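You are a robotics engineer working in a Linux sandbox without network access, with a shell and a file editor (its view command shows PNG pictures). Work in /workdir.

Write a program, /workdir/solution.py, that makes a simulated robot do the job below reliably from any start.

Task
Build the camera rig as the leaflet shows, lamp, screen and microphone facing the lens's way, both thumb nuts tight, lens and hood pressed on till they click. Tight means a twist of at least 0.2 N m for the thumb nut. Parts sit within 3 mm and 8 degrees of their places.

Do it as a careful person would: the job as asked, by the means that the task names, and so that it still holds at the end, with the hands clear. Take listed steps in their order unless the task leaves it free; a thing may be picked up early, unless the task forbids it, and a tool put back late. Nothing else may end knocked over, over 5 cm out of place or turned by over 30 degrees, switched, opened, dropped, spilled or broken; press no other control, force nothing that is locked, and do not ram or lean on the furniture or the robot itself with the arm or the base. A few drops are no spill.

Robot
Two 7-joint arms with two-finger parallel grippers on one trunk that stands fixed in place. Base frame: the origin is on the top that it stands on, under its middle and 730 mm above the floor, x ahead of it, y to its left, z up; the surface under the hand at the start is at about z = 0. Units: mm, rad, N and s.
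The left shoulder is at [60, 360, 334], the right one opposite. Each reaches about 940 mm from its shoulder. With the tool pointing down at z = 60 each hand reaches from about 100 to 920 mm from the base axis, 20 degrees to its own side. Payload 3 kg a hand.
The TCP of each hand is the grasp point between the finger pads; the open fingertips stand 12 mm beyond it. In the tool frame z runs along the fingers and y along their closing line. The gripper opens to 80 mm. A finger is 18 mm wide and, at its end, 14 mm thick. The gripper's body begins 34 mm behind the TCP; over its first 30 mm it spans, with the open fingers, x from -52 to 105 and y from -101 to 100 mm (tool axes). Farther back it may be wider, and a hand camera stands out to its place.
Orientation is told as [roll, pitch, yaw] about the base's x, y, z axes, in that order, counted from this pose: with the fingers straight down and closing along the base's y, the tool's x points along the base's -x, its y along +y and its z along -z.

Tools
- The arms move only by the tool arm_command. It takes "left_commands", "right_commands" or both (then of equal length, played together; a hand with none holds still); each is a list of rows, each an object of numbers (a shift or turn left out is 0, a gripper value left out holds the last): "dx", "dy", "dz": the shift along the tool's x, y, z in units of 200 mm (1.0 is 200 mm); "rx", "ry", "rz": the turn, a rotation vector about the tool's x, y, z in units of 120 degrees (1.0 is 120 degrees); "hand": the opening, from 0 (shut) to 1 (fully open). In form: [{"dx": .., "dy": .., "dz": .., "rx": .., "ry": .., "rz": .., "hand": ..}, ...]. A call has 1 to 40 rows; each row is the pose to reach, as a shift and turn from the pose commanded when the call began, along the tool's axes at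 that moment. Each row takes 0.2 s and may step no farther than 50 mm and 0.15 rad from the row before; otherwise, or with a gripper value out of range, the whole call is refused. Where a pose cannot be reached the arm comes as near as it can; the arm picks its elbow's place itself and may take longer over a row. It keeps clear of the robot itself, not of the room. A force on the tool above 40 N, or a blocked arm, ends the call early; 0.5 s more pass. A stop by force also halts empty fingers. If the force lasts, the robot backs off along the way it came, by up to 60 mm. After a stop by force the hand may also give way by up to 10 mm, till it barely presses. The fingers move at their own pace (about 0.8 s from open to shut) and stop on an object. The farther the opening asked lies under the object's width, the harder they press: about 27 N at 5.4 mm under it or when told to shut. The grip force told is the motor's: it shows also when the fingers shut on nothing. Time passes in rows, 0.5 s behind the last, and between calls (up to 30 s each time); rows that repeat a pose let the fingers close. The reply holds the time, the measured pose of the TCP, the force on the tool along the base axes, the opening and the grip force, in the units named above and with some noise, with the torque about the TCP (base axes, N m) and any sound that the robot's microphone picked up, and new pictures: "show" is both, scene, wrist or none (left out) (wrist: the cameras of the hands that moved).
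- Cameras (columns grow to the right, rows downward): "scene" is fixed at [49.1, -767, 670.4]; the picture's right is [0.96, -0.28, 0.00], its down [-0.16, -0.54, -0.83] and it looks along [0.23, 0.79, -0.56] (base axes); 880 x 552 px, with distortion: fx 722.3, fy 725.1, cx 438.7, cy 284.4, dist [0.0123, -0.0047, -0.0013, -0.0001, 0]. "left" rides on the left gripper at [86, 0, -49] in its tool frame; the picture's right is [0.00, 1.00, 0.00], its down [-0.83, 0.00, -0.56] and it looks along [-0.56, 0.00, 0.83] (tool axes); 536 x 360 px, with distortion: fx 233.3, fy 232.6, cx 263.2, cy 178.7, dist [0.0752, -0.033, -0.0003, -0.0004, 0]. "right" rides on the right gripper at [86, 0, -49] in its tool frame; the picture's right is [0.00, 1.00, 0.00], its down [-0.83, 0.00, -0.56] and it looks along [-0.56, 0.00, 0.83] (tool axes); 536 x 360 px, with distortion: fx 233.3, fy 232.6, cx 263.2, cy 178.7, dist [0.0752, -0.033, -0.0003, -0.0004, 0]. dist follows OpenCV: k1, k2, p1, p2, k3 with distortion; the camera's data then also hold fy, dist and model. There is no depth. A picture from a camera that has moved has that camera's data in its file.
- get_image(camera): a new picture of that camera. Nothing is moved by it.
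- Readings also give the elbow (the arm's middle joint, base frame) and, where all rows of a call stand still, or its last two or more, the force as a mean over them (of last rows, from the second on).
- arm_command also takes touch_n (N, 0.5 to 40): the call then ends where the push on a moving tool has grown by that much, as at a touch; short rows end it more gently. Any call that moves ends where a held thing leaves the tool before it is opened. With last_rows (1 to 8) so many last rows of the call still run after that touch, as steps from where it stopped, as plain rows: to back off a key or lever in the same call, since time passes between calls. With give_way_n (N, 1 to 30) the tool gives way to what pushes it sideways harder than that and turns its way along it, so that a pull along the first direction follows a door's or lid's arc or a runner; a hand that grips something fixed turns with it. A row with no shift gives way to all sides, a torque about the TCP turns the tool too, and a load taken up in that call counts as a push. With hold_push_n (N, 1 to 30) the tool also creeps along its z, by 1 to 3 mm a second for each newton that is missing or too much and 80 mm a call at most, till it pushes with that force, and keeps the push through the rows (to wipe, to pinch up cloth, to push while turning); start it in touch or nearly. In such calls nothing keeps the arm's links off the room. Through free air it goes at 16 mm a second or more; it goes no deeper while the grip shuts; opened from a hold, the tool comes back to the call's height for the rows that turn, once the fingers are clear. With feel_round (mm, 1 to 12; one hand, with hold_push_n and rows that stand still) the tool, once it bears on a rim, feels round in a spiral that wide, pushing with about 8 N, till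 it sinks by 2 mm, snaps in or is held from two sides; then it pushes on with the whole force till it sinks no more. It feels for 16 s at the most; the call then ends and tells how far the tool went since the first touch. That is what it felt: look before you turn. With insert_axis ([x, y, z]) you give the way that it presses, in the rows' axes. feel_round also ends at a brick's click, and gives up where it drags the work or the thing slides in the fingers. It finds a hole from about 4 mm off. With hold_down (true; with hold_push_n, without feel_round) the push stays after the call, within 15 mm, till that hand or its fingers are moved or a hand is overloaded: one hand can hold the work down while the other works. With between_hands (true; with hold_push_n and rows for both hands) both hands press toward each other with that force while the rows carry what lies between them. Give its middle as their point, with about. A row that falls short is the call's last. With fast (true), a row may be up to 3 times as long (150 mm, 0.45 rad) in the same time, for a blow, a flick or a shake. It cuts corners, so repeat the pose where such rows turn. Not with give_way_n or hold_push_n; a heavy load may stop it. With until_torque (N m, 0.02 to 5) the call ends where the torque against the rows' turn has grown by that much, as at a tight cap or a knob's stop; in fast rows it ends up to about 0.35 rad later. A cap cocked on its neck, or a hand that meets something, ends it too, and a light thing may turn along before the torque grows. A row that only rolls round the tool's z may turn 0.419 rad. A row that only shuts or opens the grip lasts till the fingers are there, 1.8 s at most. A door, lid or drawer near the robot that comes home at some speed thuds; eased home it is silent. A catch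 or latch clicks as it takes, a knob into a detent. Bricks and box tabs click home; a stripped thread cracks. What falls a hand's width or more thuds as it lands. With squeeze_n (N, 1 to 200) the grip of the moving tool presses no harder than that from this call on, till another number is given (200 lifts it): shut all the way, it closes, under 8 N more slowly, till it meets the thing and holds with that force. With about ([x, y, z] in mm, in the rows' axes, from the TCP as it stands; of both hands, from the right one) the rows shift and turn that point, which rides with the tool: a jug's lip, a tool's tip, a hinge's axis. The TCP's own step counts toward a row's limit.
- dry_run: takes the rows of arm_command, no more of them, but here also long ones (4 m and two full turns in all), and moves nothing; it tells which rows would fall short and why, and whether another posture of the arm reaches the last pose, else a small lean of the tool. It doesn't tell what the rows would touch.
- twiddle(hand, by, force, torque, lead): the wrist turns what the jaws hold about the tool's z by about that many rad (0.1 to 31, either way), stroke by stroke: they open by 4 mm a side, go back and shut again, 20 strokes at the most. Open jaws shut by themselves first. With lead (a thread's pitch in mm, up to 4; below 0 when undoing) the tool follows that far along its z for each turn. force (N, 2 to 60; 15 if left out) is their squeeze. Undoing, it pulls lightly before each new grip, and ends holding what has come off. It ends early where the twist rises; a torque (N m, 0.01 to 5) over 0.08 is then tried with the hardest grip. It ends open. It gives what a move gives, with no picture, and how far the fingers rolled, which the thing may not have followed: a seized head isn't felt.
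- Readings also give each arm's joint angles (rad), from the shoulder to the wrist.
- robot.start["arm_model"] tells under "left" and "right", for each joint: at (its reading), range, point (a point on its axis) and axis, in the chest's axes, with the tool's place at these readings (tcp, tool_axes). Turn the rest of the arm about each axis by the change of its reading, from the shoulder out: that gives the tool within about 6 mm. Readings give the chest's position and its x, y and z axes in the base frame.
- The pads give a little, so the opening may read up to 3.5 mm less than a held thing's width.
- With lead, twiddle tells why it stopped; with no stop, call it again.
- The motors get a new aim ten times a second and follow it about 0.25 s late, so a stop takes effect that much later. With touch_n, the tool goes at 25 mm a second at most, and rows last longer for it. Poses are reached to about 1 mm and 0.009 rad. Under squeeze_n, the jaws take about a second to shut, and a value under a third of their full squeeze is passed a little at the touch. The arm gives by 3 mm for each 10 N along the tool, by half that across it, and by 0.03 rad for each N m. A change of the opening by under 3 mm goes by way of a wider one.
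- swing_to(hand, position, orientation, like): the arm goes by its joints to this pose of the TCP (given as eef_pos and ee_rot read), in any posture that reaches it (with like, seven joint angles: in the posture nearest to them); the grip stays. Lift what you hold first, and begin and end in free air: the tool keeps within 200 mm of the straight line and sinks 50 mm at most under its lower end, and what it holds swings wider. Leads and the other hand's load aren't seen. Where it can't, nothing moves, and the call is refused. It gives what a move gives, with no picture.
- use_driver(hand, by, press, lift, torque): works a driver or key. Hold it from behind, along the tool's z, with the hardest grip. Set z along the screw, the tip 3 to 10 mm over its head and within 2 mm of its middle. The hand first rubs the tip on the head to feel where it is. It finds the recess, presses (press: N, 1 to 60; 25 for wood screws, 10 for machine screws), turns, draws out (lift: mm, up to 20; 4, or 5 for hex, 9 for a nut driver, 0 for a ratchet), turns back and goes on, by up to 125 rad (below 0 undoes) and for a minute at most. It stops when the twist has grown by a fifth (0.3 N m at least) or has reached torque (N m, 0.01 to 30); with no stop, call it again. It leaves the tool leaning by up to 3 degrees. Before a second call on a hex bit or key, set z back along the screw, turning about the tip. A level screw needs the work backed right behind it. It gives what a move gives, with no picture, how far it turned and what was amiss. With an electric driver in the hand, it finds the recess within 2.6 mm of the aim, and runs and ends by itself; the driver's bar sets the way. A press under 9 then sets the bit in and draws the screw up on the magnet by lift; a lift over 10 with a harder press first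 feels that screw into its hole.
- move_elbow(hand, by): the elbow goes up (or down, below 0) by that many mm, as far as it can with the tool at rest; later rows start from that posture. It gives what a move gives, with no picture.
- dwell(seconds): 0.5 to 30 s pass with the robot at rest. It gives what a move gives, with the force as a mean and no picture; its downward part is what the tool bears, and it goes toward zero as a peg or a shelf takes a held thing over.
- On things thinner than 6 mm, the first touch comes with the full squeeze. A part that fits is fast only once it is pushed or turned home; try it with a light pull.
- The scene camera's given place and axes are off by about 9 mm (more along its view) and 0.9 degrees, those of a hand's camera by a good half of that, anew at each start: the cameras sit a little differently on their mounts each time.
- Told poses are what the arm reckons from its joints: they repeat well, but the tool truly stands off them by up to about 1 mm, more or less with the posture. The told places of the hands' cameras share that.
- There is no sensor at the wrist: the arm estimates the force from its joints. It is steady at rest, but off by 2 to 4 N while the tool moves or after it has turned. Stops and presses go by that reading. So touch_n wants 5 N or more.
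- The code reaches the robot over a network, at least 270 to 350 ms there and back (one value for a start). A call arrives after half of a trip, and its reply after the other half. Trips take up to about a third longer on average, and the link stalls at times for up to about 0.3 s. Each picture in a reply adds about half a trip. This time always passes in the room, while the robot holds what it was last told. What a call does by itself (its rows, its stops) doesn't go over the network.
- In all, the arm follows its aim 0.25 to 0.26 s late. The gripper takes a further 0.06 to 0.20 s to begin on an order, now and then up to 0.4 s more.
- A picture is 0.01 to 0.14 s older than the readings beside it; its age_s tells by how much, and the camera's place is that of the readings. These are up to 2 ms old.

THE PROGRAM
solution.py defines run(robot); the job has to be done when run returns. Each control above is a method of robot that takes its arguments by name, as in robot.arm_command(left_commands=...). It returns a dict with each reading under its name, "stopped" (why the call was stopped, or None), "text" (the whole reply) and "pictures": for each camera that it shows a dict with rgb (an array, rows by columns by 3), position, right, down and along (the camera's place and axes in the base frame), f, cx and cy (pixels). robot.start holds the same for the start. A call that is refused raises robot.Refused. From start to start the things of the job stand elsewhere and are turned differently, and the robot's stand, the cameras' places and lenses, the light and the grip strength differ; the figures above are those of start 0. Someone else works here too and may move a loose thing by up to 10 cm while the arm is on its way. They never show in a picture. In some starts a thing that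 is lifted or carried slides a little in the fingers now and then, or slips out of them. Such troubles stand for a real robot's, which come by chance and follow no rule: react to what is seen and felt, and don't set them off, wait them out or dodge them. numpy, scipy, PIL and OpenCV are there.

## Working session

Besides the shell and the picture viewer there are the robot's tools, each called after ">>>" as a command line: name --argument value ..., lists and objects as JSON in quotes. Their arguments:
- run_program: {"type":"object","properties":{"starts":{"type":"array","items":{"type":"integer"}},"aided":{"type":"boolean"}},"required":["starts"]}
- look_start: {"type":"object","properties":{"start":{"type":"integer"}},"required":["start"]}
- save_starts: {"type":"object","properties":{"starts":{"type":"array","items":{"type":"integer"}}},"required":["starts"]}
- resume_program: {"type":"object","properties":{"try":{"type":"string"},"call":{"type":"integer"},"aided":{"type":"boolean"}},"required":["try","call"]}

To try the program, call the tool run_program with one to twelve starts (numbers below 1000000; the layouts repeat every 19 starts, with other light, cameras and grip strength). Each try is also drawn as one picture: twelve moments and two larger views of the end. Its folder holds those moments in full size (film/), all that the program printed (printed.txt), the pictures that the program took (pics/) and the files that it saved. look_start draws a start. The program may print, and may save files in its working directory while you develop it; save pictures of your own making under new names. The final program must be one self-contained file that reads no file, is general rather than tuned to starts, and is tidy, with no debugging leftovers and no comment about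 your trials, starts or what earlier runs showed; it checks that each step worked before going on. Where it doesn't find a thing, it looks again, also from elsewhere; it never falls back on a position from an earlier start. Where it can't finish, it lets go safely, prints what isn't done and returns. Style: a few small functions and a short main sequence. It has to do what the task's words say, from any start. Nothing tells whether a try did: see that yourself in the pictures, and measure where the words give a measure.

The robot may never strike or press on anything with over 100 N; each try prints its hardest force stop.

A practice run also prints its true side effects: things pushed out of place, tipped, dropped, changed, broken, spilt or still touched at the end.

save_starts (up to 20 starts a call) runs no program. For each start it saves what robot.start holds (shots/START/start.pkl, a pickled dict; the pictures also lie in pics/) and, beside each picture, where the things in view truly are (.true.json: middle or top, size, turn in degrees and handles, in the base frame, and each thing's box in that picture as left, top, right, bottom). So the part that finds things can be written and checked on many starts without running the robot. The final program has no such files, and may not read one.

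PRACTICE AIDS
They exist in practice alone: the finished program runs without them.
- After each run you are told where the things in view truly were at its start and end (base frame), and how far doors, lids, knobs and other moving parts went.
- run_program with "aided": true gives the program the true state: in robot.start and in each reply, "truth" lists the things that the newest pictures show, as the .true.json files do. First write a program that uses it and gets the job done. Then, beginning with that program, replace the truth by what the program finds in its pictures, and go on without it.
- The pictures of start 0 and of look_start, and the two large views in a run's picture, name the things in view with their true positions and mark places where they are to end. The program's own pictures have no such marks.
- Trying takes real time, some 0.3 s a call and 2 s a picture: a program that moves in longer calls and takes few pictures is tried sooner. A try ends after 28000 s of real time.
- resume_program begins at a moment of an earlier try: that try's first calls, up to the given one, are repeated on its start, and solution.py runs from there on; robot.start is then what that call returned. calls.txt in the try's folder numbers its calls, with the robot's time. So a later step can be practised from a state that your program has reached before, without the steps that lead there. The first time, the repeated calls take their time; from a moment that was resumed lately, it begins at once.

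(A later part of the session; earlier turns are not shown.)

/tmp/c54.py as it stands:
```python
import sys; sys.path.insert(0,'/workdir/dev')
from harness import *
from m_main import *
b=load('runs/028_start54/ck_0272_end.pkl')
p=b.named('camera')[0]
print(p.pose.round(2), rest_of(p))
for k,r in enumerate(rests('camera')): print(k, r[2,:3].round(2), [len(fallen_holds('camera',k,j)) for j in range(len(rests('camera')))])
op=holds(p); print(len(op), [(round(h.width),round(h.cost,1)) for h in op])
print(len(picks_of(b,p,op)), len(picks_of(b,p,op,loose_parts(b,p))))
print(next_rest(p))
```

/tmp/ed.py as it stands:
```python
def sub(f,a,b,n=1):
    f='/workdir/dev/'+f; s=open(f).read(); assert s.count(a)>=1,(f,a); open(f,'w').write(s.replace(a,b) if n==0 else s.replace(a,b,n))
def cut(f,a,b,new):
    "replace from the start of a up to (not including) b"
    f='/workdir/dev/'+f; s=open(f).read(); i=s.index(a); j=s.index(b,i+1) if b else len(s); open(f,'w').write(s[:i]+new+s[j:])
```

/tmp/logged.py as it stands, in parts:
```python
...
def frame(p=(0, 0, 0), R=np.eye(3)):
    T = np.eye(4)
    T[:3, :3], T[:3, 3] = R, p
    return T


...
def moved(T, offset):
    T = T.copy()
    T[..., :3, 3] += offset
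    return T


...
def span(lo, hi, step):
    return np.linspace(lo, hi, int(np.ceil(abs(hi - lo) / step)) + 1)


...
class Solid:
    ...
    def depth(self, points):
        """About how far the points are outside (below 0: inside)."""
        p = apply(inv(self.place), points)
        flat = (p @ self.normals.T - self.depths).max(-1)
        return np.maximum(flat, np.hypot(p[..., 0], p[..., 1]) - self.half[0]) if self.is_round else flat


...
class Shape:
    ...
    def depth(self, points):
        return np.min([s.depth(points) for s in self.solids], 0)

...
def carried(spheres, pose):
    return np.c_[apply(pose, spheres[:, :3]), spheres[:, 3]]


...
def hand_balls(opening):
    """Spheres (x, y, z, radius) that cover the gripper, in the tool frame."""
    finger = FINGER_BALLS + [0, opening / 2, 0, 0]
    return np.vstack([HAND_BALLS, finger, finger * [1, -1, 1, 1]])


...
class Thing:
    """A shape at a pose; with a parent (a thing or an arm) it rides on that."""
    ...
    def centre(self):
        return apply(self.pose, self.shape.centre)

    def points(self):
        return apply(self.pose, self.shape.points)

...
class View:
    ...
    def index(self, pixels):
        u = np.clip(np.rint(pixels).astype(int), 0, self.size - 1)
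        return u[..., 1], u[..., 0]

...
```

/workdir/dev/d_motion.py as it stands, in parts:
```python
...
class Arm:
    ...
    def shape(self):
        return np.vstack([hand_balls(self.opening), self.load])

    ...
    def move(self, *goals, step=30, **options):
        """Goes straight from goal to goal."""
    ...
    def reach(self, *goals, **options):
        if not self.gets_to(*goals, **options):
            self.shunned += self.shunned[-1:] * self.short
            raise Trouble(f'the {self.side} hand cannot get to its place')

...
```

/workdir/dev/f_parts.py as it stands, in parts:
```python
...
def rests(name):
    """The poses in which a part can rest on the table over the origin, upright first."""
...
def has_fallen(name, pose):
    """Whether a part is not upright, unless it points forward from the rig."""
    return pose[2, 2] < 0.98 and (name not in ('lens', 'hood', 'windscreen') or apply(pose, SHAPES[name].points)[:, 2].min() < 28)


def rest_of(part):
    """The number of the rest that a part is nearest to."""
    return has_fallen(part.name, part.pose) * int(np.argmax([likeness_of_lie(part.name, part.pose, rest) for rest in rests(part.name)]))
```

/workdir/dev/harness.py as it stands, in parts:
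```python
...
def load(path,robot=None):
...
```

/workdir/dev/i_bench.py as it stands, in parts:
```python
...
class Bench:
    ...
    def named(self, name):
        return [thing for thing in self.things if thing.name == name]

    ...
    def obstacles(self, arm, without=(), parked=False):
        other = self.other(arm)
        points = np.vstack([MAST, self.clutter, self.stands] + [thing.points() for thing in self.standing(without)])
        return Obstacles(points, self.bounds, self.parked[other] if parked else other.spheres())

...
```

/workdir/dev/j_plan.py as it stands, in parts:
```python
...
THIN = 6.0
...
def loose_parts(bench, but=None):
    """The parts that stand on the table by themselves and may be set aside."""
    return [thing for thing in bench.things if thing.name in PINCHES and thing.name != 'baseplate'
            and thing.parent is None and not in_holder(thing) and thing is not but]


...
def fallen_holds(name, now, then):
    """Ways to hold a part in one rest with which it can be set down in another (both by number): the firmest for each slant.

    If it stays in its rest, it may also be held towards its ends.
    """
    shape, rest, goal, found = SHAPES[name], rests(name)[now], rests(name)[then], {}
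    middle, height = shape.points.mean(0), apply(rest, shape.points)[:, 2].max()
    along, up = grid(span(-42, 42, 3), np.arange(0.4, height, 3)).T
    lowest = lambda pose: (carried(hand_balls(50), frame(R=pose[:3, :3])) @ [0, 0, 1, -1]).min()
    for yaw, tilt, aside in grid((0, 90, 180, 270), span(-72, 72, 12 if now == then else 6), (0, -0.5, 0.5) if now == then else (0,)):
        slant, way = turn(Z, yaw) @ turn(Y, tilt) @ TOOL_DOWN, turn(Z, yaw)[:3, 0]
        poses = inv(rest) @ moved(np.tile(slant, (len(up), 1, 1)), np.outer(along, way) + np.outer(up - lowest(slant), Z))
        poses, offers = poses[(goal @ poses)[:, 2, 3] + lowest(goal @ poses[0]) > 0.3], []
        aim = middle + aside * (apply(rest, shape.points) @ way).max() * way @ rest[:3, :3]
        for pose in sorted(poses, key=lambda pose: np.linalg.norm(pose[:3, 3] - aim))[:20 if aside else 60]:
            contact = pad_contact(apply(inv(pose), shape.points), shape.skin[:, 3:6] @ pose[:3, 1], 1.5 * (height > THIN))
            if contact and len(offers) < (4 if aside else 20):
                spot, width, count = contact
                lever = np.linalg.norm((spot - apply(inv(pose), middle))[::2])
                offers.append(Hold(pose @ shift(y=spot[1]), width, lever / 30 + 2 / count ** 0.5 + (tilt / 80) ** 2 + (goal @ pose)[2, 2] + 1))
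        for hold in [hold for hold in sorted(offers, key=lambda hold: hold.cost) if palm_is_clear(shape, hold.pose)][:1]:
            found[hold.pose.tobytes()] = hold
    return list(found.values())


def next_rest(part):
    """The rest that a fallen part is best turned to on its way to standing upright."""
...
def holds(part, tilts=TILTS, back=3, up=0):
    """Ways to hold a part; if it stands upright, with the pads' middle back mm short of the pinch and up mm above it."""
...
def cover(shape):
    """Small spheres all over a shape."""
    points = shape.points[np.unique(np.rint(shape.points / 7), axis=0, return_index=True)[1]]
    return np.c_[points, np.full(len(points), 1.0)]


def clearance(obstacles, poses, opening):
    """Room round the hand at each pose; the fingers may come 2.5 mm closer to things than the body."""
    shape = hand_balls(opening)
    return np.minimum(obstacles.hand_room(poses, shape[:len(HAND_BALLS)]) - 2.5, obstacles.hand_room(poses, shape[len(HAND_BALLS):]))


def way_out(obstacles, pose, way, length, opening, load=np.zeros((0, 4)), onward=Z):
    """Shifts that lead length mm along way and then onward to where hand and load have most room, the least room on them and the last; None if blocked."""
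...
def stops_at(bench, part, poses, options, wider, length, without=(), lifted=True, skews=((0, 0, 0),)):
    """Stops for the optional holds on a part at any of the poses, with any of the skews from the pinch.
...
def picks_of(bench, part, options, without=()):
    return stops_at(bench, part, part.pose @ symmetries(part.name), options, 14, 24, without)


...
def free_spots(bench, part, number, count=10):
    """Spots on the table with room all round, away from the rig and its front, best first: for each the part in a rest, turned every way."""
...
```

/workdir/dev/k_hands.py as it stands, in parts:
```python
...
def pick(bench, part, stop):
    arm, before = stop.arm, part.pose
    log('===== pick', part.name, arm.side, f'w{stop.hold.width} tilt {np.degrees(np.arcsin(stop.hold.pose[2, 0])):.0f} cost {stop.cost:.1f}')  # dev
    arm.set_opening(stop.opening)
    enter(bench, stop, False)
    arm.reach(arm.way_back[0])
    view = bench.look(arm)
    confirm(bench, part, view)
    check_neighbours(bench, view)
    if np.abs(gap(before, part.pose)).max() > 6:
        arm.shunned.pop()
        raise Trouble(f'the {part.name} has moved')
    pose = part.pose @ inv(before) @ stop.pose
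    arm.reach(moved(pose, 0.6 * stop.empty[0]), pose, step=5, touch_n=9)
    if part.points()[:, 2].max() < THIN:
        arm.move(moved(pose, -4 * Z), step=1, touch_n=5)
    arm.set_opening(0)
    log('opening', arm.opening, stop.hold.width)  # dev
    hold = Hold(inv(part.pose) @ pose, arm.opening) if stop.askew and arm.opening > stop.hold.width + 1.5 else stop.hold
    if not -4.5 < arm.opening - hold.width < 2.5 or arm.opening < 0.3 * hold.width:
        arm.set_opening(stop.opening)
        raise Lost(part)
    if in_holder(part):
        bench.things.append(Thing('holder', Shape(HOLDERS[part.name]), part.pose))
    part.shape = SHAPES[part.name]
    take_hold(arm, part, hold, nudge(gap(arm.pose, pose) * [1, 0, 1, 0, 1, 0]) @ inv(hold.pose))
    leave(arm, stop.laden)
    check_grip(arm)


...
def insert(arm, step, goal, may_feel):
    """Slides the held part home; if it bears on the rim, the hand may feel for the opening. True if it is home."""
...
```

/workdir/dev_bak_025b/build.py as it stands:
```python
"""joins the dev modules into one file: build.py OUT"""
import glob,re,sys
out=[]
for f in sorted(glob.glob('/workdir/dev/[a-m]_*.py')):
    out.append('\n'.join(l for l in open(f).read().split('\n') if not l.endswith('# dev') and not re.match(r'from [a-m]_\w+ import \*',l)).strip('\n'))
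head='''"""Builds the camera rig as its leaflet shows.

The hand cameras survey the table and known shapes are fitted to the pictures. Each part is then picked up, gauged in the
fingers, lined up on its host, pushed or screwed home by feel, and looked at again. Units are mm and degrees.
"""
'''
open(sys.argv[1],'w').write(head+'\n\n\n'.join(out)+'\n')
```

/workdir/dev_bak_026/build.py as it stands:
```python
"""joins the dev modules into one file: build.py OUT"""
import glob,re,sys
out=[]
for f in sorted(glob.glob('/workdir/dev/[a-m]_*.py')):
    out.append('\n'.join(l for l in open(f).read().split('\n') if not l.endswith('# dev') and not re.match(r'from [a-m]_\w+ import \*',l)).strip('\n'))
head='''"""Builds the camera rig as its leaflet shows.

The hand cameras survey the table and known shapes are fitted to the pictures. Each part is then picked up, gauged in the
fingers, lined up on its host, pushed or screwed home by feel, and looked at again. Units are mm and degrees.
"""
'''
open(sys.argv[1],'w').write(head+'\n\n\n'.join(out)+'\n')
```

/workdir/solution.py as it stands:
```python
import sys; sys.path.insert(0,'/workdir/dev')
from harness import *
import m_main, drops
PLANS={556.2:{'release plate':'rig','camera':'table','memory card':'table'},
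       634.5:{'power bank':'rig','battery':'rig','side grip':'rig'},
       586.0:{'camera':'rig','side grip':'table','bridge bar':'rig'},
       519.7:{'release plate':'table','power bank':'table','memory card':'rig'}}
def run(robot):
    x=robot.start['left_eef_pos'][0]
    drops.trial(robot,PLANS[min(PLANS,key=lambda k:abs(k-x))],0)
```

```bash
cd /workdir; cat dev/i_bench.py; cat >> /tmp/c54.py <<'E'
obs=b.obstacles(b.arms[0],[p],parked=True)
for h in op:
    pose=p.pose@h.pose; o=min(80,h.width+14)
    print(round(h.width), pose[:3,3].round(), pose[:3,2].round(2), clearance(obs,pose[None],o).round(1), way_out(obs,pose,-pose[:3,2],56,o) is not None, way_out(obs,pose,Z,24,o,carried(cover(p.shape),inv(h.pose))) is not None)
print([(t.name,t.centre.round()) for t in b.things if np.linalg.norm(t.centre-p.centre)<150])
print([len(a.shunned) for a in b.arms])
E
python3 /tmp/c54.py | tail -16
```

```text
from g_survey import *
from h_find import *
# ---------------------------------------------------------------- the robot and what it knows of its table

MAST = Shape(cylinder(55, (0, 40), 'slate'), block((-130, 50), 34, (0, 85), 'slate'), block((-90, -4), 22, (0, 900), 'slate'), step=7).points
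# Camera places for the left arm (the right one mirrors them), each with the bearing and dip of the view.
SURVEY = [((400, 430, 400), 15, 45), ((450, 340, 400), 35, 62), ((410, 380, 400), 0, 85), ((270, 300, 400), 0, 88), ((250, 80, 400), -35, 88),
          ((420, -20, 400), -60, 75), ((430, 200, 385), -45, 50), ((400, 60, 370), 0, 40), ((440, -40, 400), 55, 55), ((430, 130, 400), 85, 80)]
NEXT_DOOR = [((440, -560, 400), 0, 45), ((470, -330, 400), -15, 52)]
# Parts that are easily told apart come first, so that they hide their pixels from the search for the others.
SEARCH_ORDER = ('baseplate', 'camera', 'release plate', 'filter', 'memory card', 'bridge bar', 'side grip', 'side grip', 'battery', 'power bank',
                'shock mount', 'thumb nut', 'thumb nut', 'windscreen', 'lens', 'monitor', 'hood', 'lamp', 'microphone')
IN_HOLDER = {name: Shape(*SHAPES[name].solids, holder) for name, holder in HOLDERS.items()}
SURE = 0.8


def in_holder(part):
    return part.shape is IN_HOLDER.get(part.name)


def sight(bearing, dip):
    return (turn(Z, bearing) @ turn(Y, dip))[:3, 0]


def camera_at(place, bearing, dip):
    """The tool pose that puts the hand camera at a place, looking along a bearing and down by dip degrees."""
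    return shift(*place) @ turn(Z, bearing) @ turn(Y, dip - 55.8) @ TOOL_DOWN @ shift(*-CAMERA_MOUNT[:3, 3])


class Bench:
    """Both arms, the things of known shape, other clutter and the flat bounds of the room."""

    def __init__(self, robot):
        self.robot, self.arms = robot, [Arm(robot, side) for side in ('left', 'right')]
        self.things, self.lost, self.bounds = [], [], np.array([[*Z, 272]])
        self.clutter = self.stands = np.zeros((0, 3))
        self.parked, self.kept_free, self.deadline = {}, np.zeros((0, 4, 4)), np.inf

    def other(self, arm):
        return self.arms[arm is self.arms[0]]

    def named(self, name):
        return [thing for thing in self.things if thing.name == name]

    def rig(self):
        """The baseplate and, after it, what is fitted to it."""
        return sorted((thing for thing in self.things if thing.lineage()[-1].name == 'baseplate'), key=lambda thing: len(thing.lineage()))

    def standing(self, without=()):
        """The things that no hand holds."""
        return [thing for thing in self.things if thing.lineage()[-1].parent is None and thing not in without]

    def obstacles(self, arm, without=(), parked=False):
        other = self.other(arm)
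        points = np.vstack([MAST, self.clutter, self.stands] + [thing.points() for thing in self.standing(without)])
        return Obstacles(points, self.bounds, self.parked[other] if parked else other.spheres())

    def look(self, arm, hide_load=False):
        picture = self.robot.get_image(camera=arm.side)['pictures'][arm.side]
        hidden = np.vstack([self.other(arm).spheres(snug=True), arm.chain.trunk_balls(), carried(arm.load + [0, 0, 0, 5], arm.pose)[:hide_load * len(arm.load)]])
        snapshot(self, arm, picture, hidden)  # dev
        return View(picture, arm, hidden)

    def go(self, arm, poses):
        """Takes the tool to the first of the poses that it can reach on a clear way; False if there is none."""
        obstacles = self.obstacles(arm)
        postures, costs = arm.postures(np.array(poses), obstacles, arm.shape(), 8)
        return any(arm.travel(q, obstacles) for q in postures[np.isfinite(costs)][:4])

    def park(self, arm):
        home = shift(330, arm.outward * 430, 480) @ TOOL_DOWN
        if np.abs(gap(arm.pose, home)).max() > 10 and not self.go(arm, [home]):
            raise Trouble(f'the {arm.side} arm finds no way to its side')
        self.parked[arm] = arm.spheres()


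def take_survey(bench, stray=0):
    """Pictures of the whole table from both hands, from places up to stray mm off the usual ones."""
    views = []
    for arm in bench.arms:
        bench.park(bench.other(arm))
        mirrored = [((x, arm.outward * y, z), arm.outward * bearing, dip) for (x, y, z), bearing, dip in SURVEY]
        for place, bearing, dip in NEXT_DOOR * (arm.side == 'right') + mirrored:
            if bench.go(arm, [camera_at(place + stray * RNG.uniform((-1, -0.5, 0), (0.3, 0.5, 0.5)), bearing, dip)]):
                views.append(bench.look(arm, hide_load=True))
    bench.park(bench.arms[1])
    return views


def table_area(bench, margin=0):
    """Low and high corner of the stretch of table in front of the leaflet."""
    x, y = bench.named('leaflet')[0].pose[:2, 3]
    return (40, y - 520 - margin), (x + 190, y + 500)


def look_round(bench, point, nearest=270):
    """Pictures of a place from several sides."""
    views = []
    for arm in sorted(bench.arms, key=lambda arm: abs(np.linalg.norm((point - arm.chain.points[0])[:2]) - 480) + 150 * bool(arm.held)):
        if len(views) < 3:
            bench.park(bench.other(arm))
            facing = np.degrees(np.arctan2(*(point - arm.chain.points[0])[1::-1]))
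            for bearing, dip in ((-75, 50), (0, 45), (0, 85), (75, 50)):
                places = [point - (nearest + more) * sight(facing + bearing, dip) for more in (0, 60, 130, 200)]
                if bench.go(arm, [camera_at(place, facing + bearing, dip) for place in places]):
                    views.append(bench.look(arm, hide_load=True))
    return views


def look_across(bench, arm):
    """A picture from the other hand (if it has room) of what a hand holds, from where much of it shows beside the fingers."""
    other, part, hand = bench.other(arm), arm.held, carried(hand_balls(arm.opening), arm.pose)
    points, offers = some(part.points(), 50), []
    for bearing, dip, distance in grid(span(0, 340, 20), (5, 18, 32), (190, 250, 330)):
        eye = part.centre - distance * sight(bearing, dip)
        past_hand = np.linalg.norm(np.cross(unit(points - eye)[:, None], hand[:, :3] - eye), axis=2) > hand[:, 3]
        shown = past_hand.all(1) & (trace(bench.standing(), eye, points - eye)[0] > 1)
        offers.append((shown.mean() * np.clip(0.3 + abs(sight(bearing, dip) @ arm.pose[:3, 1]), 0, 1) / distance, camera_at(eye, bearing, dip + 18)))
    poses = [pose for _, pose in sorted(offers, key=lambda offer: -offer[0])[:110]]
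    views = [bench.look(other)] if bench.go(other, poses) else []
    bench.park(other)
    return views


def find_part(name, votes, views, others):
    return find(name, IN_HOLDER.get(name, SHAPES[name]), shift(z=5 * (name in HOLDERS)), votes, views, others)


def find_parts(bench, views, enough):
    """Adds the parts that are not yet known. Returns the others: their names and the likeliest things."""
    votes, doubtful = Votes(views, bench.things, *table_area(bench)), []
    wanted = [(name, SURE) for k, name in enumerate(SEARCH_ORDER) if SEARCH_ORDER[:k + 1].count(name) > len(bench.named(name))]
    for k, (name, least) in enumerate(wanted):
        belief, thing = find_part(name, votes, views, bench.things)
        log('found', name, float(belief)) if belief < 0.85 else None  # dev
        if belief > least:
            bench.things.append(thing)
        elif [name for name, _ in wanted[:k + 1]].count(name) <= SEARCH_ORDER.count(name):
            wanted.append((name, enough))
        else:
            doubtful.append((name, thing))
    return doubtful


def map_room(bench, views):
    """Sharpens the camera mounts on the parts, and notes the walls and the clutter."""
    parts = [thing for thing in bench.things if thing.name in SHAPES]
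    fit([on_table(part) for part in parts] + [Leeway(arm.mount, (3, 3, 3, 0.5, 0.5, 0.5)) for arm in bench.arms]
        + [Leeway(view, (0.4, 0.4, 0.4, 0.06, 0.06, 0.06)) for view in views], views, bench.things, (3, 2), 150)
    for arm in bench.arms:
        arm.mount.seat = arm.mount.local
    fit([on_table(leaflet, (4, 4, 0, 0, 0, 0.5)) for leaflet in bench.named('leaflet')], views, bench.things)
    clutter = find_clutter(views, bench.things, *table_area(bench, 220))
    apart = cKDTree(np.vstack([thing.points()[:, :2] for thing in bench.things])).query(clutter[:, :2])[0]
    bench.clutter = clutter[(apart > 22) & (clutter @ bench.bounds[1, :3] - bench.bounds[1, 3] > 140)]
    bench.bounds[0, 3] = 0


def note_walls(bench):
    """Takes the back wall to be right behind the leaflets' stands, and the left wall some way from the first leaflet."""
    feet = np.array([shift(*leaflet.pose[:2, 3]) @ turn(Z, heading(leaflet.pose)) for leaflet in bench.named('leaflet')])
    bench.stands = apply(feet, STAND).reshape(-1, 3)
    back = max(bench.stands[:, 0].max(), (feet[:, 0, 3].min() + 224) * (len(feet) > 1))
    bench.bounds = np.array([bench.bounds[0], [*-X, -back], [*-Y, -feet[0, 1, 3] - 635]])


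def explore(bench):
    """Looks the table over till the leaflet and all parts are found."""
    for arm in bench.arms:
        arm.move(moved(arm.pose, Z * max(0, 400 - arm.pose[2, 3])))
    views, doubtful = [], []
    for k, enough in enumerate((SURE, 0.75, 0.7, 0.62, 0.55)):
        places = [thing.centre for _, thing in doubtful if thing]
        views += sum((look_round(bench, place) for place in places), []) if places and k != 3 else take_survey(bench, 25 * k)
        bench.things = bench.things or find_leaflets(calibrate(bench.arms, views), views)
        doubtful = [('leaflet', None)]
        if bench.things:
            note_walls(bench)
            doubtful = find_parts(bench, views, enough)
        if not doubtful:
            map_room(bench, views)
            save(bench, '_explored')  # dev
            return
    raise Stuck('these are nowhere to be seen: ' + ', '.join(name for name, _ in doubtful))
0
46 [572. 327.  93.] [ 0.95  0.06 -0.31] [0.9] True True
53 [578. 324.  71.] [ 0.86  0.05 -0.5 ] [-2.1] False False
53 [611. 326.  53.] [-0.74 -0.05 -0.67] [-49.7] False False
53 [611. 326.  56.] [-0.86 -0.05 -0.5 ] [-69.9] False False
53 [608. 326.  55.] [-0.95 -0.06 -0.31] [-80.9] False False
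64 [588. 329.  90.] [-0.06  0.95 -0.31] [-48.8] False False
64 [589. 317.  90.] [-0.06  0.95 -0.31] [-48.4] False False
46 [611. 330.  90.] [-0.95 -0.06 -0.31] [-83.7] False False
53 [599. 325.  71.] [-0.86 -0.05 -0.5 ] [-57.9] False False
53 [575. 324.  56.] [ 0.86  0.05 -0.5 ] [-0.6] False False
53 [575. 324.  52.] [ 0.95  0.06 -0.31] [-5.4] False False
64 [588. 326.  90.] [ 0.06 -0.95 -0.31] [-2.1] False False
64 [588. 335.  90.] [ 0.06 -0.95 -0.31] [-2.1] False False
[('camera', array([595., 325.,  55.])), ('hood', array([513., 412.,  11.]))]
[0, 0]
```

```bash
cd /workdir; cat > /tmp/e1.py <<'E'
import sys; sys.path.insert(0,'/tmp')
from ed import *
f='/workdir/dev/j_plan.py'
sub(f,"np.arange(0.4, height, 3)).T","np.arange(0.4 + 2 * (height > THIN), height, 3)).T")
sub(f,"""        poses, offers = poses[(goal @ poses)[:, 2, 3] + lowest(goal @ poses[0]) > 0.3], []
""","""        poses, offers = poses[((goal @ poses)[:, 2, 3] + lowest(goal @ poses[0]) > 0.3) & (shape.depth(poses[:, :3] @ [0, 0, -42, 1]) > 10)], []
""")
f='/workdir/dev/k_hands.py'
sub(f,"""    arm.reach(moved(pose, 0.6 * stop.empty[0]), pose, step=5, touch_n=9)
    if part.points()[:, 2].max() < THIN:
""","""    lies_flat = part.points()[:, 2].max() < THIN
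    arm.reach(moved(pose, 0.6 * stop.empty[0]), moved(pose, 3 * lies_flat * Z), step=5, touch_n=9)
    if lies_flat:
""")
E
python3 /tmp/e1.py; python3 /tmp/c54.py | head -16
cat > /tmp/c48.py <<'E'
import sys; sys.path.insert(0,'/workdir/dev')
from harness import *
from m_main import *
b=load('runs/028_start48/ck_0234_found.pkl')
p=b.named('memory card')[0]
print(p.pose.round(2), rest_of(p))
for k,r in enumerate(rests(p.name)): print(k, r[2,:3].round(2), [len(fallen_holds(p.name,k,j)) for j in range(len(rests(p.name)))])
op=holds(p); print(len(op), [(round(h.width),round(h.cost,1)) for h in op])
picks=picks_of(b,p,op); print(len(picks), len(picks_of(b,p,op,loose_parts(b,p))))
rest=next_rest(p); o2=fallen_holds(p.name,rest_of(p),rest); print(rest,[(round(h.width),round(h.cost,1),(p.pose@h.pose)[:3,2].round(2)) for h in o2])
places = stops_at(b, p, np.vstack(list(free_spots(b, p, rest, 5))), o2, 14, 24)
print(len(places),{(s.arm.side,o2.index(s.hold)) for s in places})
options = list({stop.hold: None for stop in sorted(places, key=lambda stop: stop.cost)})[:6]
for poses in free_spots(b,p,rest_of(p)):
    st=stops_at(b,p,poses,options,14,24); print(poses[0,:3,3].round(),len(st),{(s.arm.side,o2.index(s.hold)) for s in st})
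E
python3 /tmp/c48.py
```

```text
[[ -0.    -0.06   1.   556.05]
 [  0.     1.     0.06 326.33]
 [ -1.     0.    -0.    55.  ]
 [  0.     0.     0.     1.  ]] 4
0 [0. 0. 1.] [10, 0, 0, 3, 8, 7]
1 [0. 1. 0.] [0, 23, 0, 0, 4, 4]
2 [ 0.  0. -1.] [0, 0, 6, 3, 7, 7]
3 [ 0. -1. -0.] [0, 0, 1, 30, 6, 6]
4 [-1.  0.  0.] [8, 3, 3, 4, 13, 0]
5 [ 1.  0. -0.] [8, 3, 3, 3, 0, 13]
13 [(46, np.float64(3.3)), (53, np.float64(2.1)), (53, np.float64(1.6)), (53, np.float64(2.0)), (53, np.float64(2.3)), (64, np.float64(3.0)), (64, np.float64(3.1)), (46, np.float64(3.2)), (53, np.float64(1.9)), (53, np.float64(2.0)), (53, np.float64(2.4)), (64, np.float64(3.0)), (64, np.float64(3.1))]
0 0
0
46 [572. 327.  93.] [ 0.95  0.06 -0.31] [0.9] True True
53 [578. 324.  71.] [ 0.86  0.05 -0.5 ] [-2.1] False False
53 [611. 326.  53.] [-0.74 -0.05 -0.67] [-49.7] False False
[[ -0.     0.01   1.   579.28]
 [ -0.     1.    -0.01 304.43]
 [ -1.    -0.    -0.     1.1 ]
 [  0.     0.     0.     1.  ]] 3
0 [0. 0. 1.] [82, 8, 0, 0]
1 [0. 1. 0.] [8, 71, 8, 0]
2 [ 0.  0. -1.] [0, 8, 83, 0]
3 [-1.  0.  0.] [3, 1, 3, 72]
72 [(24, np.float64(1.0)), (24, np.float64(1.1)), (24, np.float64(0.8)), (24, np.float64(1.0)), (24, np.float64(0.8)), (24, np.float64(0.5)), (24, np.float64(0.5)), (24, np.float64(0.6)), (24, np.float64(0.8)), (24, np.float64(0.8)), (24, np.float64(1.0)), (24, np.float64(1.0)), (24, np.float64(1.1)), (24, np.float64(1.3)), (24, np.float64(1.4)), (24, np.float64(1.4)), (24, np.float64(1.6)), (24, np.float64(1.8)), (32, np.float64(1.0)), (32, np.float64(1.1)), (32, np.float64(0.8)), (32, np.float64(1.0)), (32, np.float64(0.8)), (32, np.float64(0.5)), (32, np.float64(0.6)), (32, np.float64(0.6)), (32, np.float64(0.8)), (32, np.float64(0.8)), (32, np.float64(1.0)), (32, np.float64(1.0)), (32, np.float64(1.1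)), (32, np.float64(1.3)), (32, np.float64(1.4)), (32, np.float64(1.4)), (32, np.float64(1.6)), (32, np.float64(1.8)), (24, np.float64(1.0)), (24, np.float64(1.1)), (24, np.float64(0.8)), (24, np.float64(1.0)), (24, np.float64(0.8)), (24, np.float64(0.5)), (24, np.float64(0.6)), (24, np.float64(0.6)), (24, np.float64(0.8)), (24, np.float64(0.8)), (24, np.float64(1.0)), (24, np.float64(1.0)), (24, np.float64(1.1)), (24, np.float64(1.3)), (24, np.float64(1.4)), (24, np.float64(1.4)), (24, np.float64(1.6)), (24, np.float64(1.8)), (32, np.float64(1.0)), (32, np.float64(1.1)), (32, np.float64(0.8)), (32, np.float64(1.0)), (32, np.float64(0.8)), (32, np.float64(0.5)), (32, np.float64(0.6)), (32, np.float64(0.6)), (32, np.float64(0.8)), (32, np.float64(0.8)), (32, np.float64(1.0)), (32, np.float64(1.0)), (32, np.float64(1.1)), (32, np.float64(1.3)), (32, np.float64(1.4)), (32, np.float64(1.4)), (32, np.float64(1.6)), (32, np.float64(1.8))]
57 57
0 [(24, np.float64(2.9), array([-0.81,  0.01, -0.59])), (24, np.float64(1.9), array([-0.5 ,  0.  , -0.87])), (24, np.float64(2.3), array([-0.41,  0.  , -0.91]))]
30 {('left', 1), ('right', 0), ('right', 1), ('left', 0)}
[592. 304.   1.] 0 set()
[339. 304.   1.] 0 set()
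[ 514. -356.    1.] 0 set()
[ 261. -256.    1.] 0 set()
[534. 304.   1.] 0 set()
[ 417. -356.    1.] 0 set()
[ 592. -356.    1.] 0 set()
[281. 304.   1.] 0 set()
[456. 264.   1.] 0 set()
[592. 244.   1.] 0 set()Traceback (most recent call last):
  File "/tmp/e1.py", line 4, in <module>
    sub(f,"np.arange(0.4, height, 3)).T","np.arange(0.4 + 2 * (height > THIN), height, 3)).T")
    ~~~^^^^^^^^^^^^^^^^^^^^^^^^^^^^^^^^^^^^^^^^^^^^^^^^^^^^^^^^^^^^^^^^^^^^^^^^^^^^^^^^^^^^^^^
  File "/tmp/ed.py", line 2, in sub
    f='/workdir/dev/'+f; s=open(f).read(); assert s.count(a)>=1,(f,a); open(f,'w').write(s.replace(a,b) if n==0 else s.replace(a,b,n))
                           ~~~~^^^
FileNotFoundError: [Errno 2] No such file or directory: '/workdir/dev//workdir/dev/j_plan.py'
```

```bash
cd /workdir; sed -i "s#f='/workdir/dev/#f='#" /tmp/e1.py; python3 /tmp/e1.py; python3 /tmp/c54.py | sed -n 5,13p | cut -c1-200
cat > /tmp/c48.py <<'E'
import sys; sys.path.insert(0,'/workdir/dev')
from harness import *
from m_main import *
b=load('runs/028_start48/ck_0234_found.pkl')
p=b.named('memory card')[0]
for k,r in enumerate(rests(p.name)): print(k, r[2,:3].round(2), [len(fallen_holds(p.name,k,j)) for j in range(len(rests(p.name)))])
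rest=next_rest(p); o2=fallen_holds(p.name,rest_of(p),rest); print(rest,[(round(h.width),round(h.cost,1),(p.pose@h.pose)[:3,2].round(2)) for h in o2])
obs=b.obstacles(b.arms[0],[p],parked=True)
for h in o2:
  for poses in list(free_spots(b,p,rest_of(p)))[1:2]:
    print(clearance(obs,poses@h.pose,38).round(1), (poses[0]@h.pose)[:3,3])
E
python3 /tmp/c48.py
```

```text
0 [0. 0. 1.] [32, 0, 0, 2, 19, 19]
1 [0. 1. 0.] [0, 29, 0, 0, 6, 6]
2 [ 0.  0. -1.] [0, 0, 34, 3, 17, 17]
3 [ 0. -1. -0.] [1, 0, 0, 31, 6, 7]
4 [-1.  0.  0.] [18, 8, 16, 5, 40, 0]
5 [ 1.  0. -0.] [18, 8, 17, 6, 0, 39]
40 [(46, np.float64(3.2)), (46, np.float64(3.3)), (53, np.float64(2.2)), (53, np.float64(1.8)), (46, np.float64(1.7)), (46, np.float64(1.9)), (46, np.float64(1.9)), (46, np.float64(1.7)), (53, np.floa
8 8
0
0 [0. 0. 1.] [78, 8, 0, 0]
1 [0. 1. 0.] [8, 70, 8, 0]
2 [ 0.  0. -1.] [0, 8, 80, 0]
3 [-1.  0.  0.] [3, 1, 3, 72]
0 [(24, np.float64(2.9), array([-0.81,  0.01, -0.59])), (24, np.float64(1.9), array([-0.5 ,  0.  , -0.87])), (24, np.float64(2.3), array([-0.41,  0.  , -0.91]))]
[-10.  -15.2  -2.1  -2.1  -2.1  -2.1 -20.5 -16.  -23.5 -16.8 -12.7  -2.1] [367.06 303.94  15.92]
[ -1.5 -23.   -1.5  -1.5  -1.5  -2.   -6.5  -9.7 -16.3  -1.5 -18.8  -1.5] [367.06 303.94  14.46]
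[  0.4 -12.    0.4   0.4   0.4  -2.6  -4.  -10.5 -15.    0.4 -16.9   0.4] [370.06 303.94  14.31]
```

```bash
cd /workdir; cat > /tmp/e2.py <<'E'
import sys; sys.path.insert(0,'/tmp')
from ed import *
f='j_plan.py'
sub(f,"""    lowest = lambda pose: (carried(hand_balls(50), frame(R=pose[:3, :3])) @ [0, 0, 1, -1]).min()
""","""    hand = np.vstack([HAND_BALLS + [0, 0, 0, 2.5], hand_balls(50)])
    lowest = lambda pose: (carried(hand, frame(R=pose[:3, :3])) @ [0, 0, 1, -1]).min()
""")
sub(f,"span(-72, 72, 12 if now == then else 6)","span(-72, 72, 12 if now == then else 6 if height > THIN else 3)")
E
python3 /tmp/e2.py
cat > /tmp/c48.py <<'E'
import sys; sys.path.insert(0,'/workdir/dev')
from harness import *
from m_main import *
b=load('runs/028_start48/ck_0234_found.pkl')
p=b.named('memory card')[0]
for k,r in enumerate(rests(p.name)): print(k, r[2,:3].round(2), [len(fallen_holds(p.name,k,j)) for j in range(len(rests(p.name)))])
for rest in (0,1):
  o2=fallen_holds(p.name,rest_of(p),rest); print(rest,[(round(h.width),round(float(h.cost),1),round(np.degrees(np.arccos(-(p.pose@h.pose)[2,2])))) for h in o2])
  places = stops_at(b, p, np.vstack(list(free_spots(b, p, rest, 5))), o2, 14, 24)
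  print(len(places),{(s.arm.side,o2.index(s.hold)) for s in places})
  for poses in list(free_spots(b,p,rest_of(p)))[:4]:
    st=stops_at(b,p,poses,o2,14,24); print(poses[0,:3,3].round(),len(st),{(s.arm.side,o2.index(s.hold)) for s in st})
E
python3 /tmp/c48.py; cat /tmp/rig49c.py; sed -n 1,60p dev/simplan.py
```

```text
0 [0. 0. 1.] [80, 8, 0, 0]
1 [0. 1. 0.] [8, 70, 8, 0]
2 [ 0.  0. -1.] [0, 8, 81, 0]
3 [-1.  0.  0.] [4, 0, 4, 72]
0 [(24, 2.3, 51), (24, 3.1, 30), (24, 2.3, 27), (24, 3.2, 24)]
42 {('right', 1), ('left', 2), ('right', 0), ('right', 3), ('left', 1), ('left', 0), ('right', 2), ('left', 3)}
[592. 304.   1.] 19 {('right', 1), ('left', 2), ('right', 0), ('right', 3), ('left', 1), ('left', 0), ('right', 2), ('left', 3)}
[339. 304.   1.] 27 {('right', 1), ('left', 2), ('right', 0), ('right', 3), ('left', 1), ('left', 0), ('right', 2), ('left', 3)}
[ 514. -356.    1.] 3 {('right', 1), ('right', 2), ('right', 3)}
[ 261. -256.    1.] 9 {('right', 1), ('left', 2), ('right', 3), ('left', 1), ('right', 2), ('left', 3)}
1 []
0 set()
[592. 304.   1.] 0 set()
[339. 304.   1.] 0 set()
[ 514. -356.    1.] 0 set()
[ 261. -256.    1.] 0 set()
import sys; sys.path.insert(0,'/workdir/dev')
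from replay import *
import harness, simplan, l_steps
harness.LOG[0]=sys.stdout
run='027_start49'
b=load(glob.glob(f'/workdir/runs/{run}/ck_*_end.pkl')[0]); p=b.named('release plate')[0]; base=b.rig()[0]
p.local=np.load('/tmp/p49.npy')
for a in b.arms: a.shunned=[]
t0=time.time(); H=holds(p); print(len(H),time.time()-t0)
ob=b.obstacles(b.arms[0],[p],parked=True)
for h in H:
    P=p.pose@symmetries(p.name)@h.pose; L=inv(base.pose)@P[0]; op=h.width+14
    if clearance(ob,P,op)[0]>0:
        load_=carried(cover(p.shape),inv(h.pose))
        print(round(h.width),L[:3,3].round(),L[:3,2].round(2),L[:3,0].round(1),clearance(ob,P,op).round(1),[bool(w) for w in (way_out(ob,P[0],-P[0][:3,2],56,op),way_out(ob,P[0],Z,56,op),way_out(ob,P[0],Z,24,op,load_),way_out(ob,P[0],Z,8,h.width,load_,-P[0][:3,2]))],len(picks_of(b,p,[h])))
t0=time.time()
try: l_steps.stand_up(b)
finally: print(simplan.out,time.time()-t0)
"""offline: plan all steps on the saved layouts, teleporting the parts"""
from harness import *
from devlib import *
import l_steps
from l_steps import *
def offline(s):
    real=[f for f in sorted(glob.glob('/workdir/runs/0[2-9]*_start*/ck_*explored.pkl')) if int(f.split('start')[1].split('/')[0])%19==s]
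    b=load(real[-1] if real else f'/tmp/bench{s}.pkl')
    b.kept_free=np.zeros((0,4,4))
    for a in b.arms: a.shunned=[]
    for t in b.things:
        if t.name in SHAPES: t.shape=IN_HOLDER.get(t.name,SHAPES[t.name])
    L=b.things[0].pose
    if len(b.named('leaflet'))<2: b.things.append(Thing('leaflet',LEAFLET,shift(468 if s in (8,11) else 518,L[1,3]-665)@turn(Y,30)))
    note_walls(b); b.clutter=b.clutter[b.clutter[:,0]<(-b.bounds[1,3]-130 if real else 440)]
    b.parked={a:a.spheres() for a in b.arms}
    return b
def tag(stop): return f'{stop.arm.side[0]}w{stop.hold.width:.0f}t{np.degrees(np.arcsin(stop.hold.pose[2,0])):.0f}'
out=[]
def pick(b,part,stop): stop.arm.held=part; out.append(f'[{part.name}:{tag(stop)}')
def put_down(b,arm,targets): arm.held.local=targets[0][0]; out.append(f'->{arm.held.local[:2,3].round()}]')
def tow(b,stop,poses):
    b.named('baseplate')[0].local=poses[-1]; out.append(f'[TOW {tag(stop)} {5*len(poses)-5}mm -> {poses[-1,:2,3].round()} {heading(poses[-1]):.0f}]')
def put_away(b,arm):
    out.append('ASKEW'); put_down(b,arm,[next(free_spots(b,arm.held,0))])
l_steps.pick,l_steps.put_down,l_steps.tow,l_steps.put_away=pick,put_down,tow,put_away
def play(s,upto=99):
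    b=offline(s); base=b.named('baseplate')[0]; out.clear(); t0=time.time()
    try: rescue_parts(b)
    except Trouble as e: out.append(f'**ROOM {e}**')
    out.append(f'({time.time()-t0:.0f}s)')
    for step in STEPS[:upto]:
        try:
            part,stop=arrange(b,step)
            if stop.cost>1.6: out.append(f'{step.name[:7]}:{tag(stop)}/{stop.cost:.1f}')
        except Trouble as e: out.append(f'**{step.name}: {e}**'); part=[p for p in b.named(step.name) if p.parent is None][0]
        if step.name=='thumb nut':
            ob=b.obstacles(b.arms[0],[part]); h=[h for h in holds(part) if h.pose[2,2]<-.998][0]; r=clearance(ob,step.goal(b)@SPINS@h.pose,42).min()
            if r<3: out.append(f'nut spin room {r:.0f}')
        if part.name in HOLDERS: b.things.append(Thing('holder',Shape(HOLDERS[part.name]),part.pose))
        part.parent,part.local,part.shape=b.named(step.host)[0],step.seat,SHAPES[part.name]
    print(s,base.pose[:2,3].round(),round(heading(base.pose)),f'{time.time()-t0:.0f}s',' '.join(out),flush=True)
    return b
if __name__=='__main__':
    for s in map(int,sys.argv[1:]): play(s)
```

```bash
cd /workdir; cat > /tmp/chain.py <<'E'
import sys; sys.path.insert(0,'/workdir/dev')
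from harness import *
from m_main import *
names=[n for n in PINCHES if n!='baseplate'][int(sys.argv[1])::2]
for n in names:
    t0=time.time(); out=[]
    for k,r in enumerate(rests(n)):
        if k==0: continue
        p=Thing(n,SHAPES[n],r); path=[k]
        try:
            while path[-1] and len(path)<6:
                j=next_rest(p); out_n=len(fallen_holds(n,path[-1],j)); path.append(j); p.local=rests(n)[j]
            out.append('>'.join(map(str,path))+f'({out_n},{len(fallen_holds(n,k,k))})')
        except Stuck: out.append(f'{k}:STUCK')
    print(n,*out,f'{time.time()-t0:.0f}s',flush=True)
E
python3 /tmp/chain.py 0 > /tmp/ch0.txt & python3 /tmp/chain.py 1 > /tmp/ch1.txt; wait; cat /tmp/ch0.txt /tmp/ch1.txt
```

```text
release plate 1>0(7,103) 2>1>0(7,52) 3>4>0(10,108) 4>0(10,103) 8s
camera 1>5>0(17,29) 2>5>0(17,34) 3>4>0(17,32) 4>0(17,41) 5>0(17,41) 20s
battery 1>0(9,96) 2>1>0(9,112) 3>0(8,107) 4s
bridge bar 1>0(3,33) 2:STUCK 3:STUCK 4:STUCK 5>0(3,33) 9s
lens 1>0(13,110) 2>1>0(13,108) 3s
shock mount 1>0(8,73) 2>1>0(8,108) 3>0(7,68) 3s
microphone 1>0(31,52) 2>0(12,73) 3>2>0(12,71) 4>0(12,80) 5>4>0(12,56) 6>4>0(12,53) 13s
windscreen 1>0(7,98) 2>1>0(7,114) 1s
power bank 1>0(12,98) 2>3>0(14,112) 3>0(14,75) 5s
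memory card 1>0(8,70) 2>1>0(8,81) 3>0(4,72) 3s
side grip 1>0(14,38) 2>1>0(14,98) 3s
thumb nut 1>0(1,77) 2:STUCK 1s
hood 1>0(6,115) 2>1>0(6,104) 3s
lamp 1>0(12,107) 2>1>0(12,100) 3>0(12,108) 4>0(16,80) 5>0(16,80) 12s
filter 1>0(17,84) 2>0(16,90) 3>2>0(16,86) 4s
monitor 1>4>0(18,50) 2>5>0(18,46) 3>4>0(18,50) 4>0(18,75) 5>0(18,75) 11s
```

```bash
cd /workdir; cat > /tmp/chain2.py <<'E'
import sys; sys.path.insert(0,sys.argv[1])
from harness import *
sys.path.insert(0,sys.argv[1])
from m_main import *
import j_plan; print(j_plan.__file__)
for n in ('bridge bar','thumb nut'):
    for k,r in enumerate(rests(n)): print(n,k, r[2,:3].round(2), [len(fallen_holds(n,k,j)) for j in range(len(rests(n)))])
E
python3 /tmp/chain2.py /workdir/dev_bak_027 > /tmp/ch0.txt & python3 /tmp/chain2.py /workdir/dev > /tmp/ch1.txt; wait; cat /tmp/ch0.txt /tmp/ch1.txt
```

```text
/workdir/dev_bak_027/j_plan.py
bridge bar 0 [0. 0. 1.] [33, 5, 0, 0, 0, 5]
bridge bar 1 [0. 1. 0.] [5, 15, 0, 0, 0, 0]
bridge bar 2 [ 0.    0.68 -0.73] [0, 0, 0, 0, 0, 0]
bridge bar 3 [ 0.  0. -1.] [0, 0, 0, 14, 0, 0]
bridge bar 4 [ 0.   -0.68 -0.73] [0, 0, 0, 0, 0, 0]
bridge bar 5 [ 0. -1. -0.] [5, 0, 0, 0, 0, 15]
thumb nut 0 [0. 0. 1.] [36, 4, 0]
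thumb nut 1 [0. 1. 0.] [3, 37, 1]
thumb nut 2 [ 0.  0. -1.] [0, 1, 28]
/workdir/dev/j_plan.py
bridge bar 0 [0. 0. 1.] [62, 4, 0, 0, 0, 4]
bridge bar 1 [0. 1. 0.] [3, 33, 0, 0, 0, 0]
bridge bar 2 [ 0.    0.68 -0.73] [0, 0, 0, 0, 0, 0]
bridge bar 3 [ 0.  0. -1.] [0, 0, 0, 42, 0, 0]
bridge bar 4 [ 0.   -0.68 -0.73] [0, 0, 0, 0, 0, 0]
bridge bar 5 [ 0. -1. -0.] [3, 0, 0, 0, 0, 33]
thumb nut 0 [0. 0. 1.] [60, 1, 0]
thumb nut 1 [0. 1. 0.] [1, 77, 0]
thumb nut 2 [ 0.  0. -1.] [0, 0, 56]
```

```bash
cd /workdir; cat > /tmp/e3.py <<'E'
import sys; sys.path.insert(0,'/tmp')
from ed import *
f='j_plan.py'
sub(f,"np.arange(0.4 + 2 * (height > THIN), height, 3)).T","np.arange(0.4, height, 3)).T")
sub(f,"6 if height > THIN else 3)","6 if height > 30 else 3)")
f='k_hands.py'
sub(f,"""    lies_flat = part.points()[:, 2].max() < THIN
    arm.reach(moved(pose, 0.6 * stop.empty[0]), moved(pose, 3 * lies_flat * Z), step=5, touch_n=9)
    if lies_flat:
        arm.move(moved(pose, -4 * Z), step=1, touch_n=5)
""","""    fallen, flat = has_fallen(part.name, part.pose), part.points()[:, 2].max() < THIN
    arm.reach(moved(pose, 0.6 * stop.empty[0]), moved(pose, 3 * fallen * Z), step=5, touch_n=9)
    if fallen:
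        arm.move(moved(pose, -4 * flat * Z), step=1, touch_n=5)
""")
E
python3 /tmp/e3.py; python3 /tmp/chain.py 0 > /tmp/ch0.txt & python3 /tmp/chain.py 1 > /tmp/ch1.txt; wait; cat /tmp/ch0.txt /tmp/ch1.txt
```

```text
release plate 1>0(7,109) 2>1>0(7,57) 3>4>0(10,106) 4>0(10,86) 10s
camera 1>4>0(17,28) 2>5>0(17,32) 3>4>0(17,32) 4>0(17,32) 5>0(17,30) 17s
battery 1>0(12,106) 2>1>0(12,114) 3>0(17,104) 3s
bridge bar 1>0(4,36) 2:STUCK 3:STUCK 4:STUCK 5>0(4,36) 8s
lens 1>0(14,111) 2>1>0(14,114) 3s
shock mount 1>0(15,74) 2>1>0(15,106) 3>0(13,74) 3s
microphone 1>0(31,52) 2>0(12,77) 3>4>0(12,73) 4>0(12,84) 5>4>0(12,58) 6>4>0(12,59) 12s
windscreen 1>0(15,105) 2>1>0(15,114) 2s
power bank 1>0(12,101) 2>3>0(14,114) 3>0(14,68) 4s
memory card 1>0(15,71) 2>1>0(15,84) 3>0(4,72) 3s
side grip 1>0(31,46) 2>1>0(31,101) 3s
thumb nut 1>0(2,80) 2>1>0(2,60) 2s
hood 1>0(7,116) 2>1>0(7,100) 2s
lamp 1>0(26,104) 2>1>0(26,104) 3>0(26,105) 4>0(16,84) 5>0(16,84) 11s
filter 1>0(17,84) 2>0(16,84) 3>2>0(16,90) 4s
monitor 1>5>0(20,48) 2>5>0(20,44) 3>5>0(20,50) 4>0(20,89) 5>0(20,89) 13s
```

```bash
cd /workdir; python3 dev/build.py solution.py log; python3 -c "import solution" && cp -r dev dev_bak_029
```

```text
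(no output)
```

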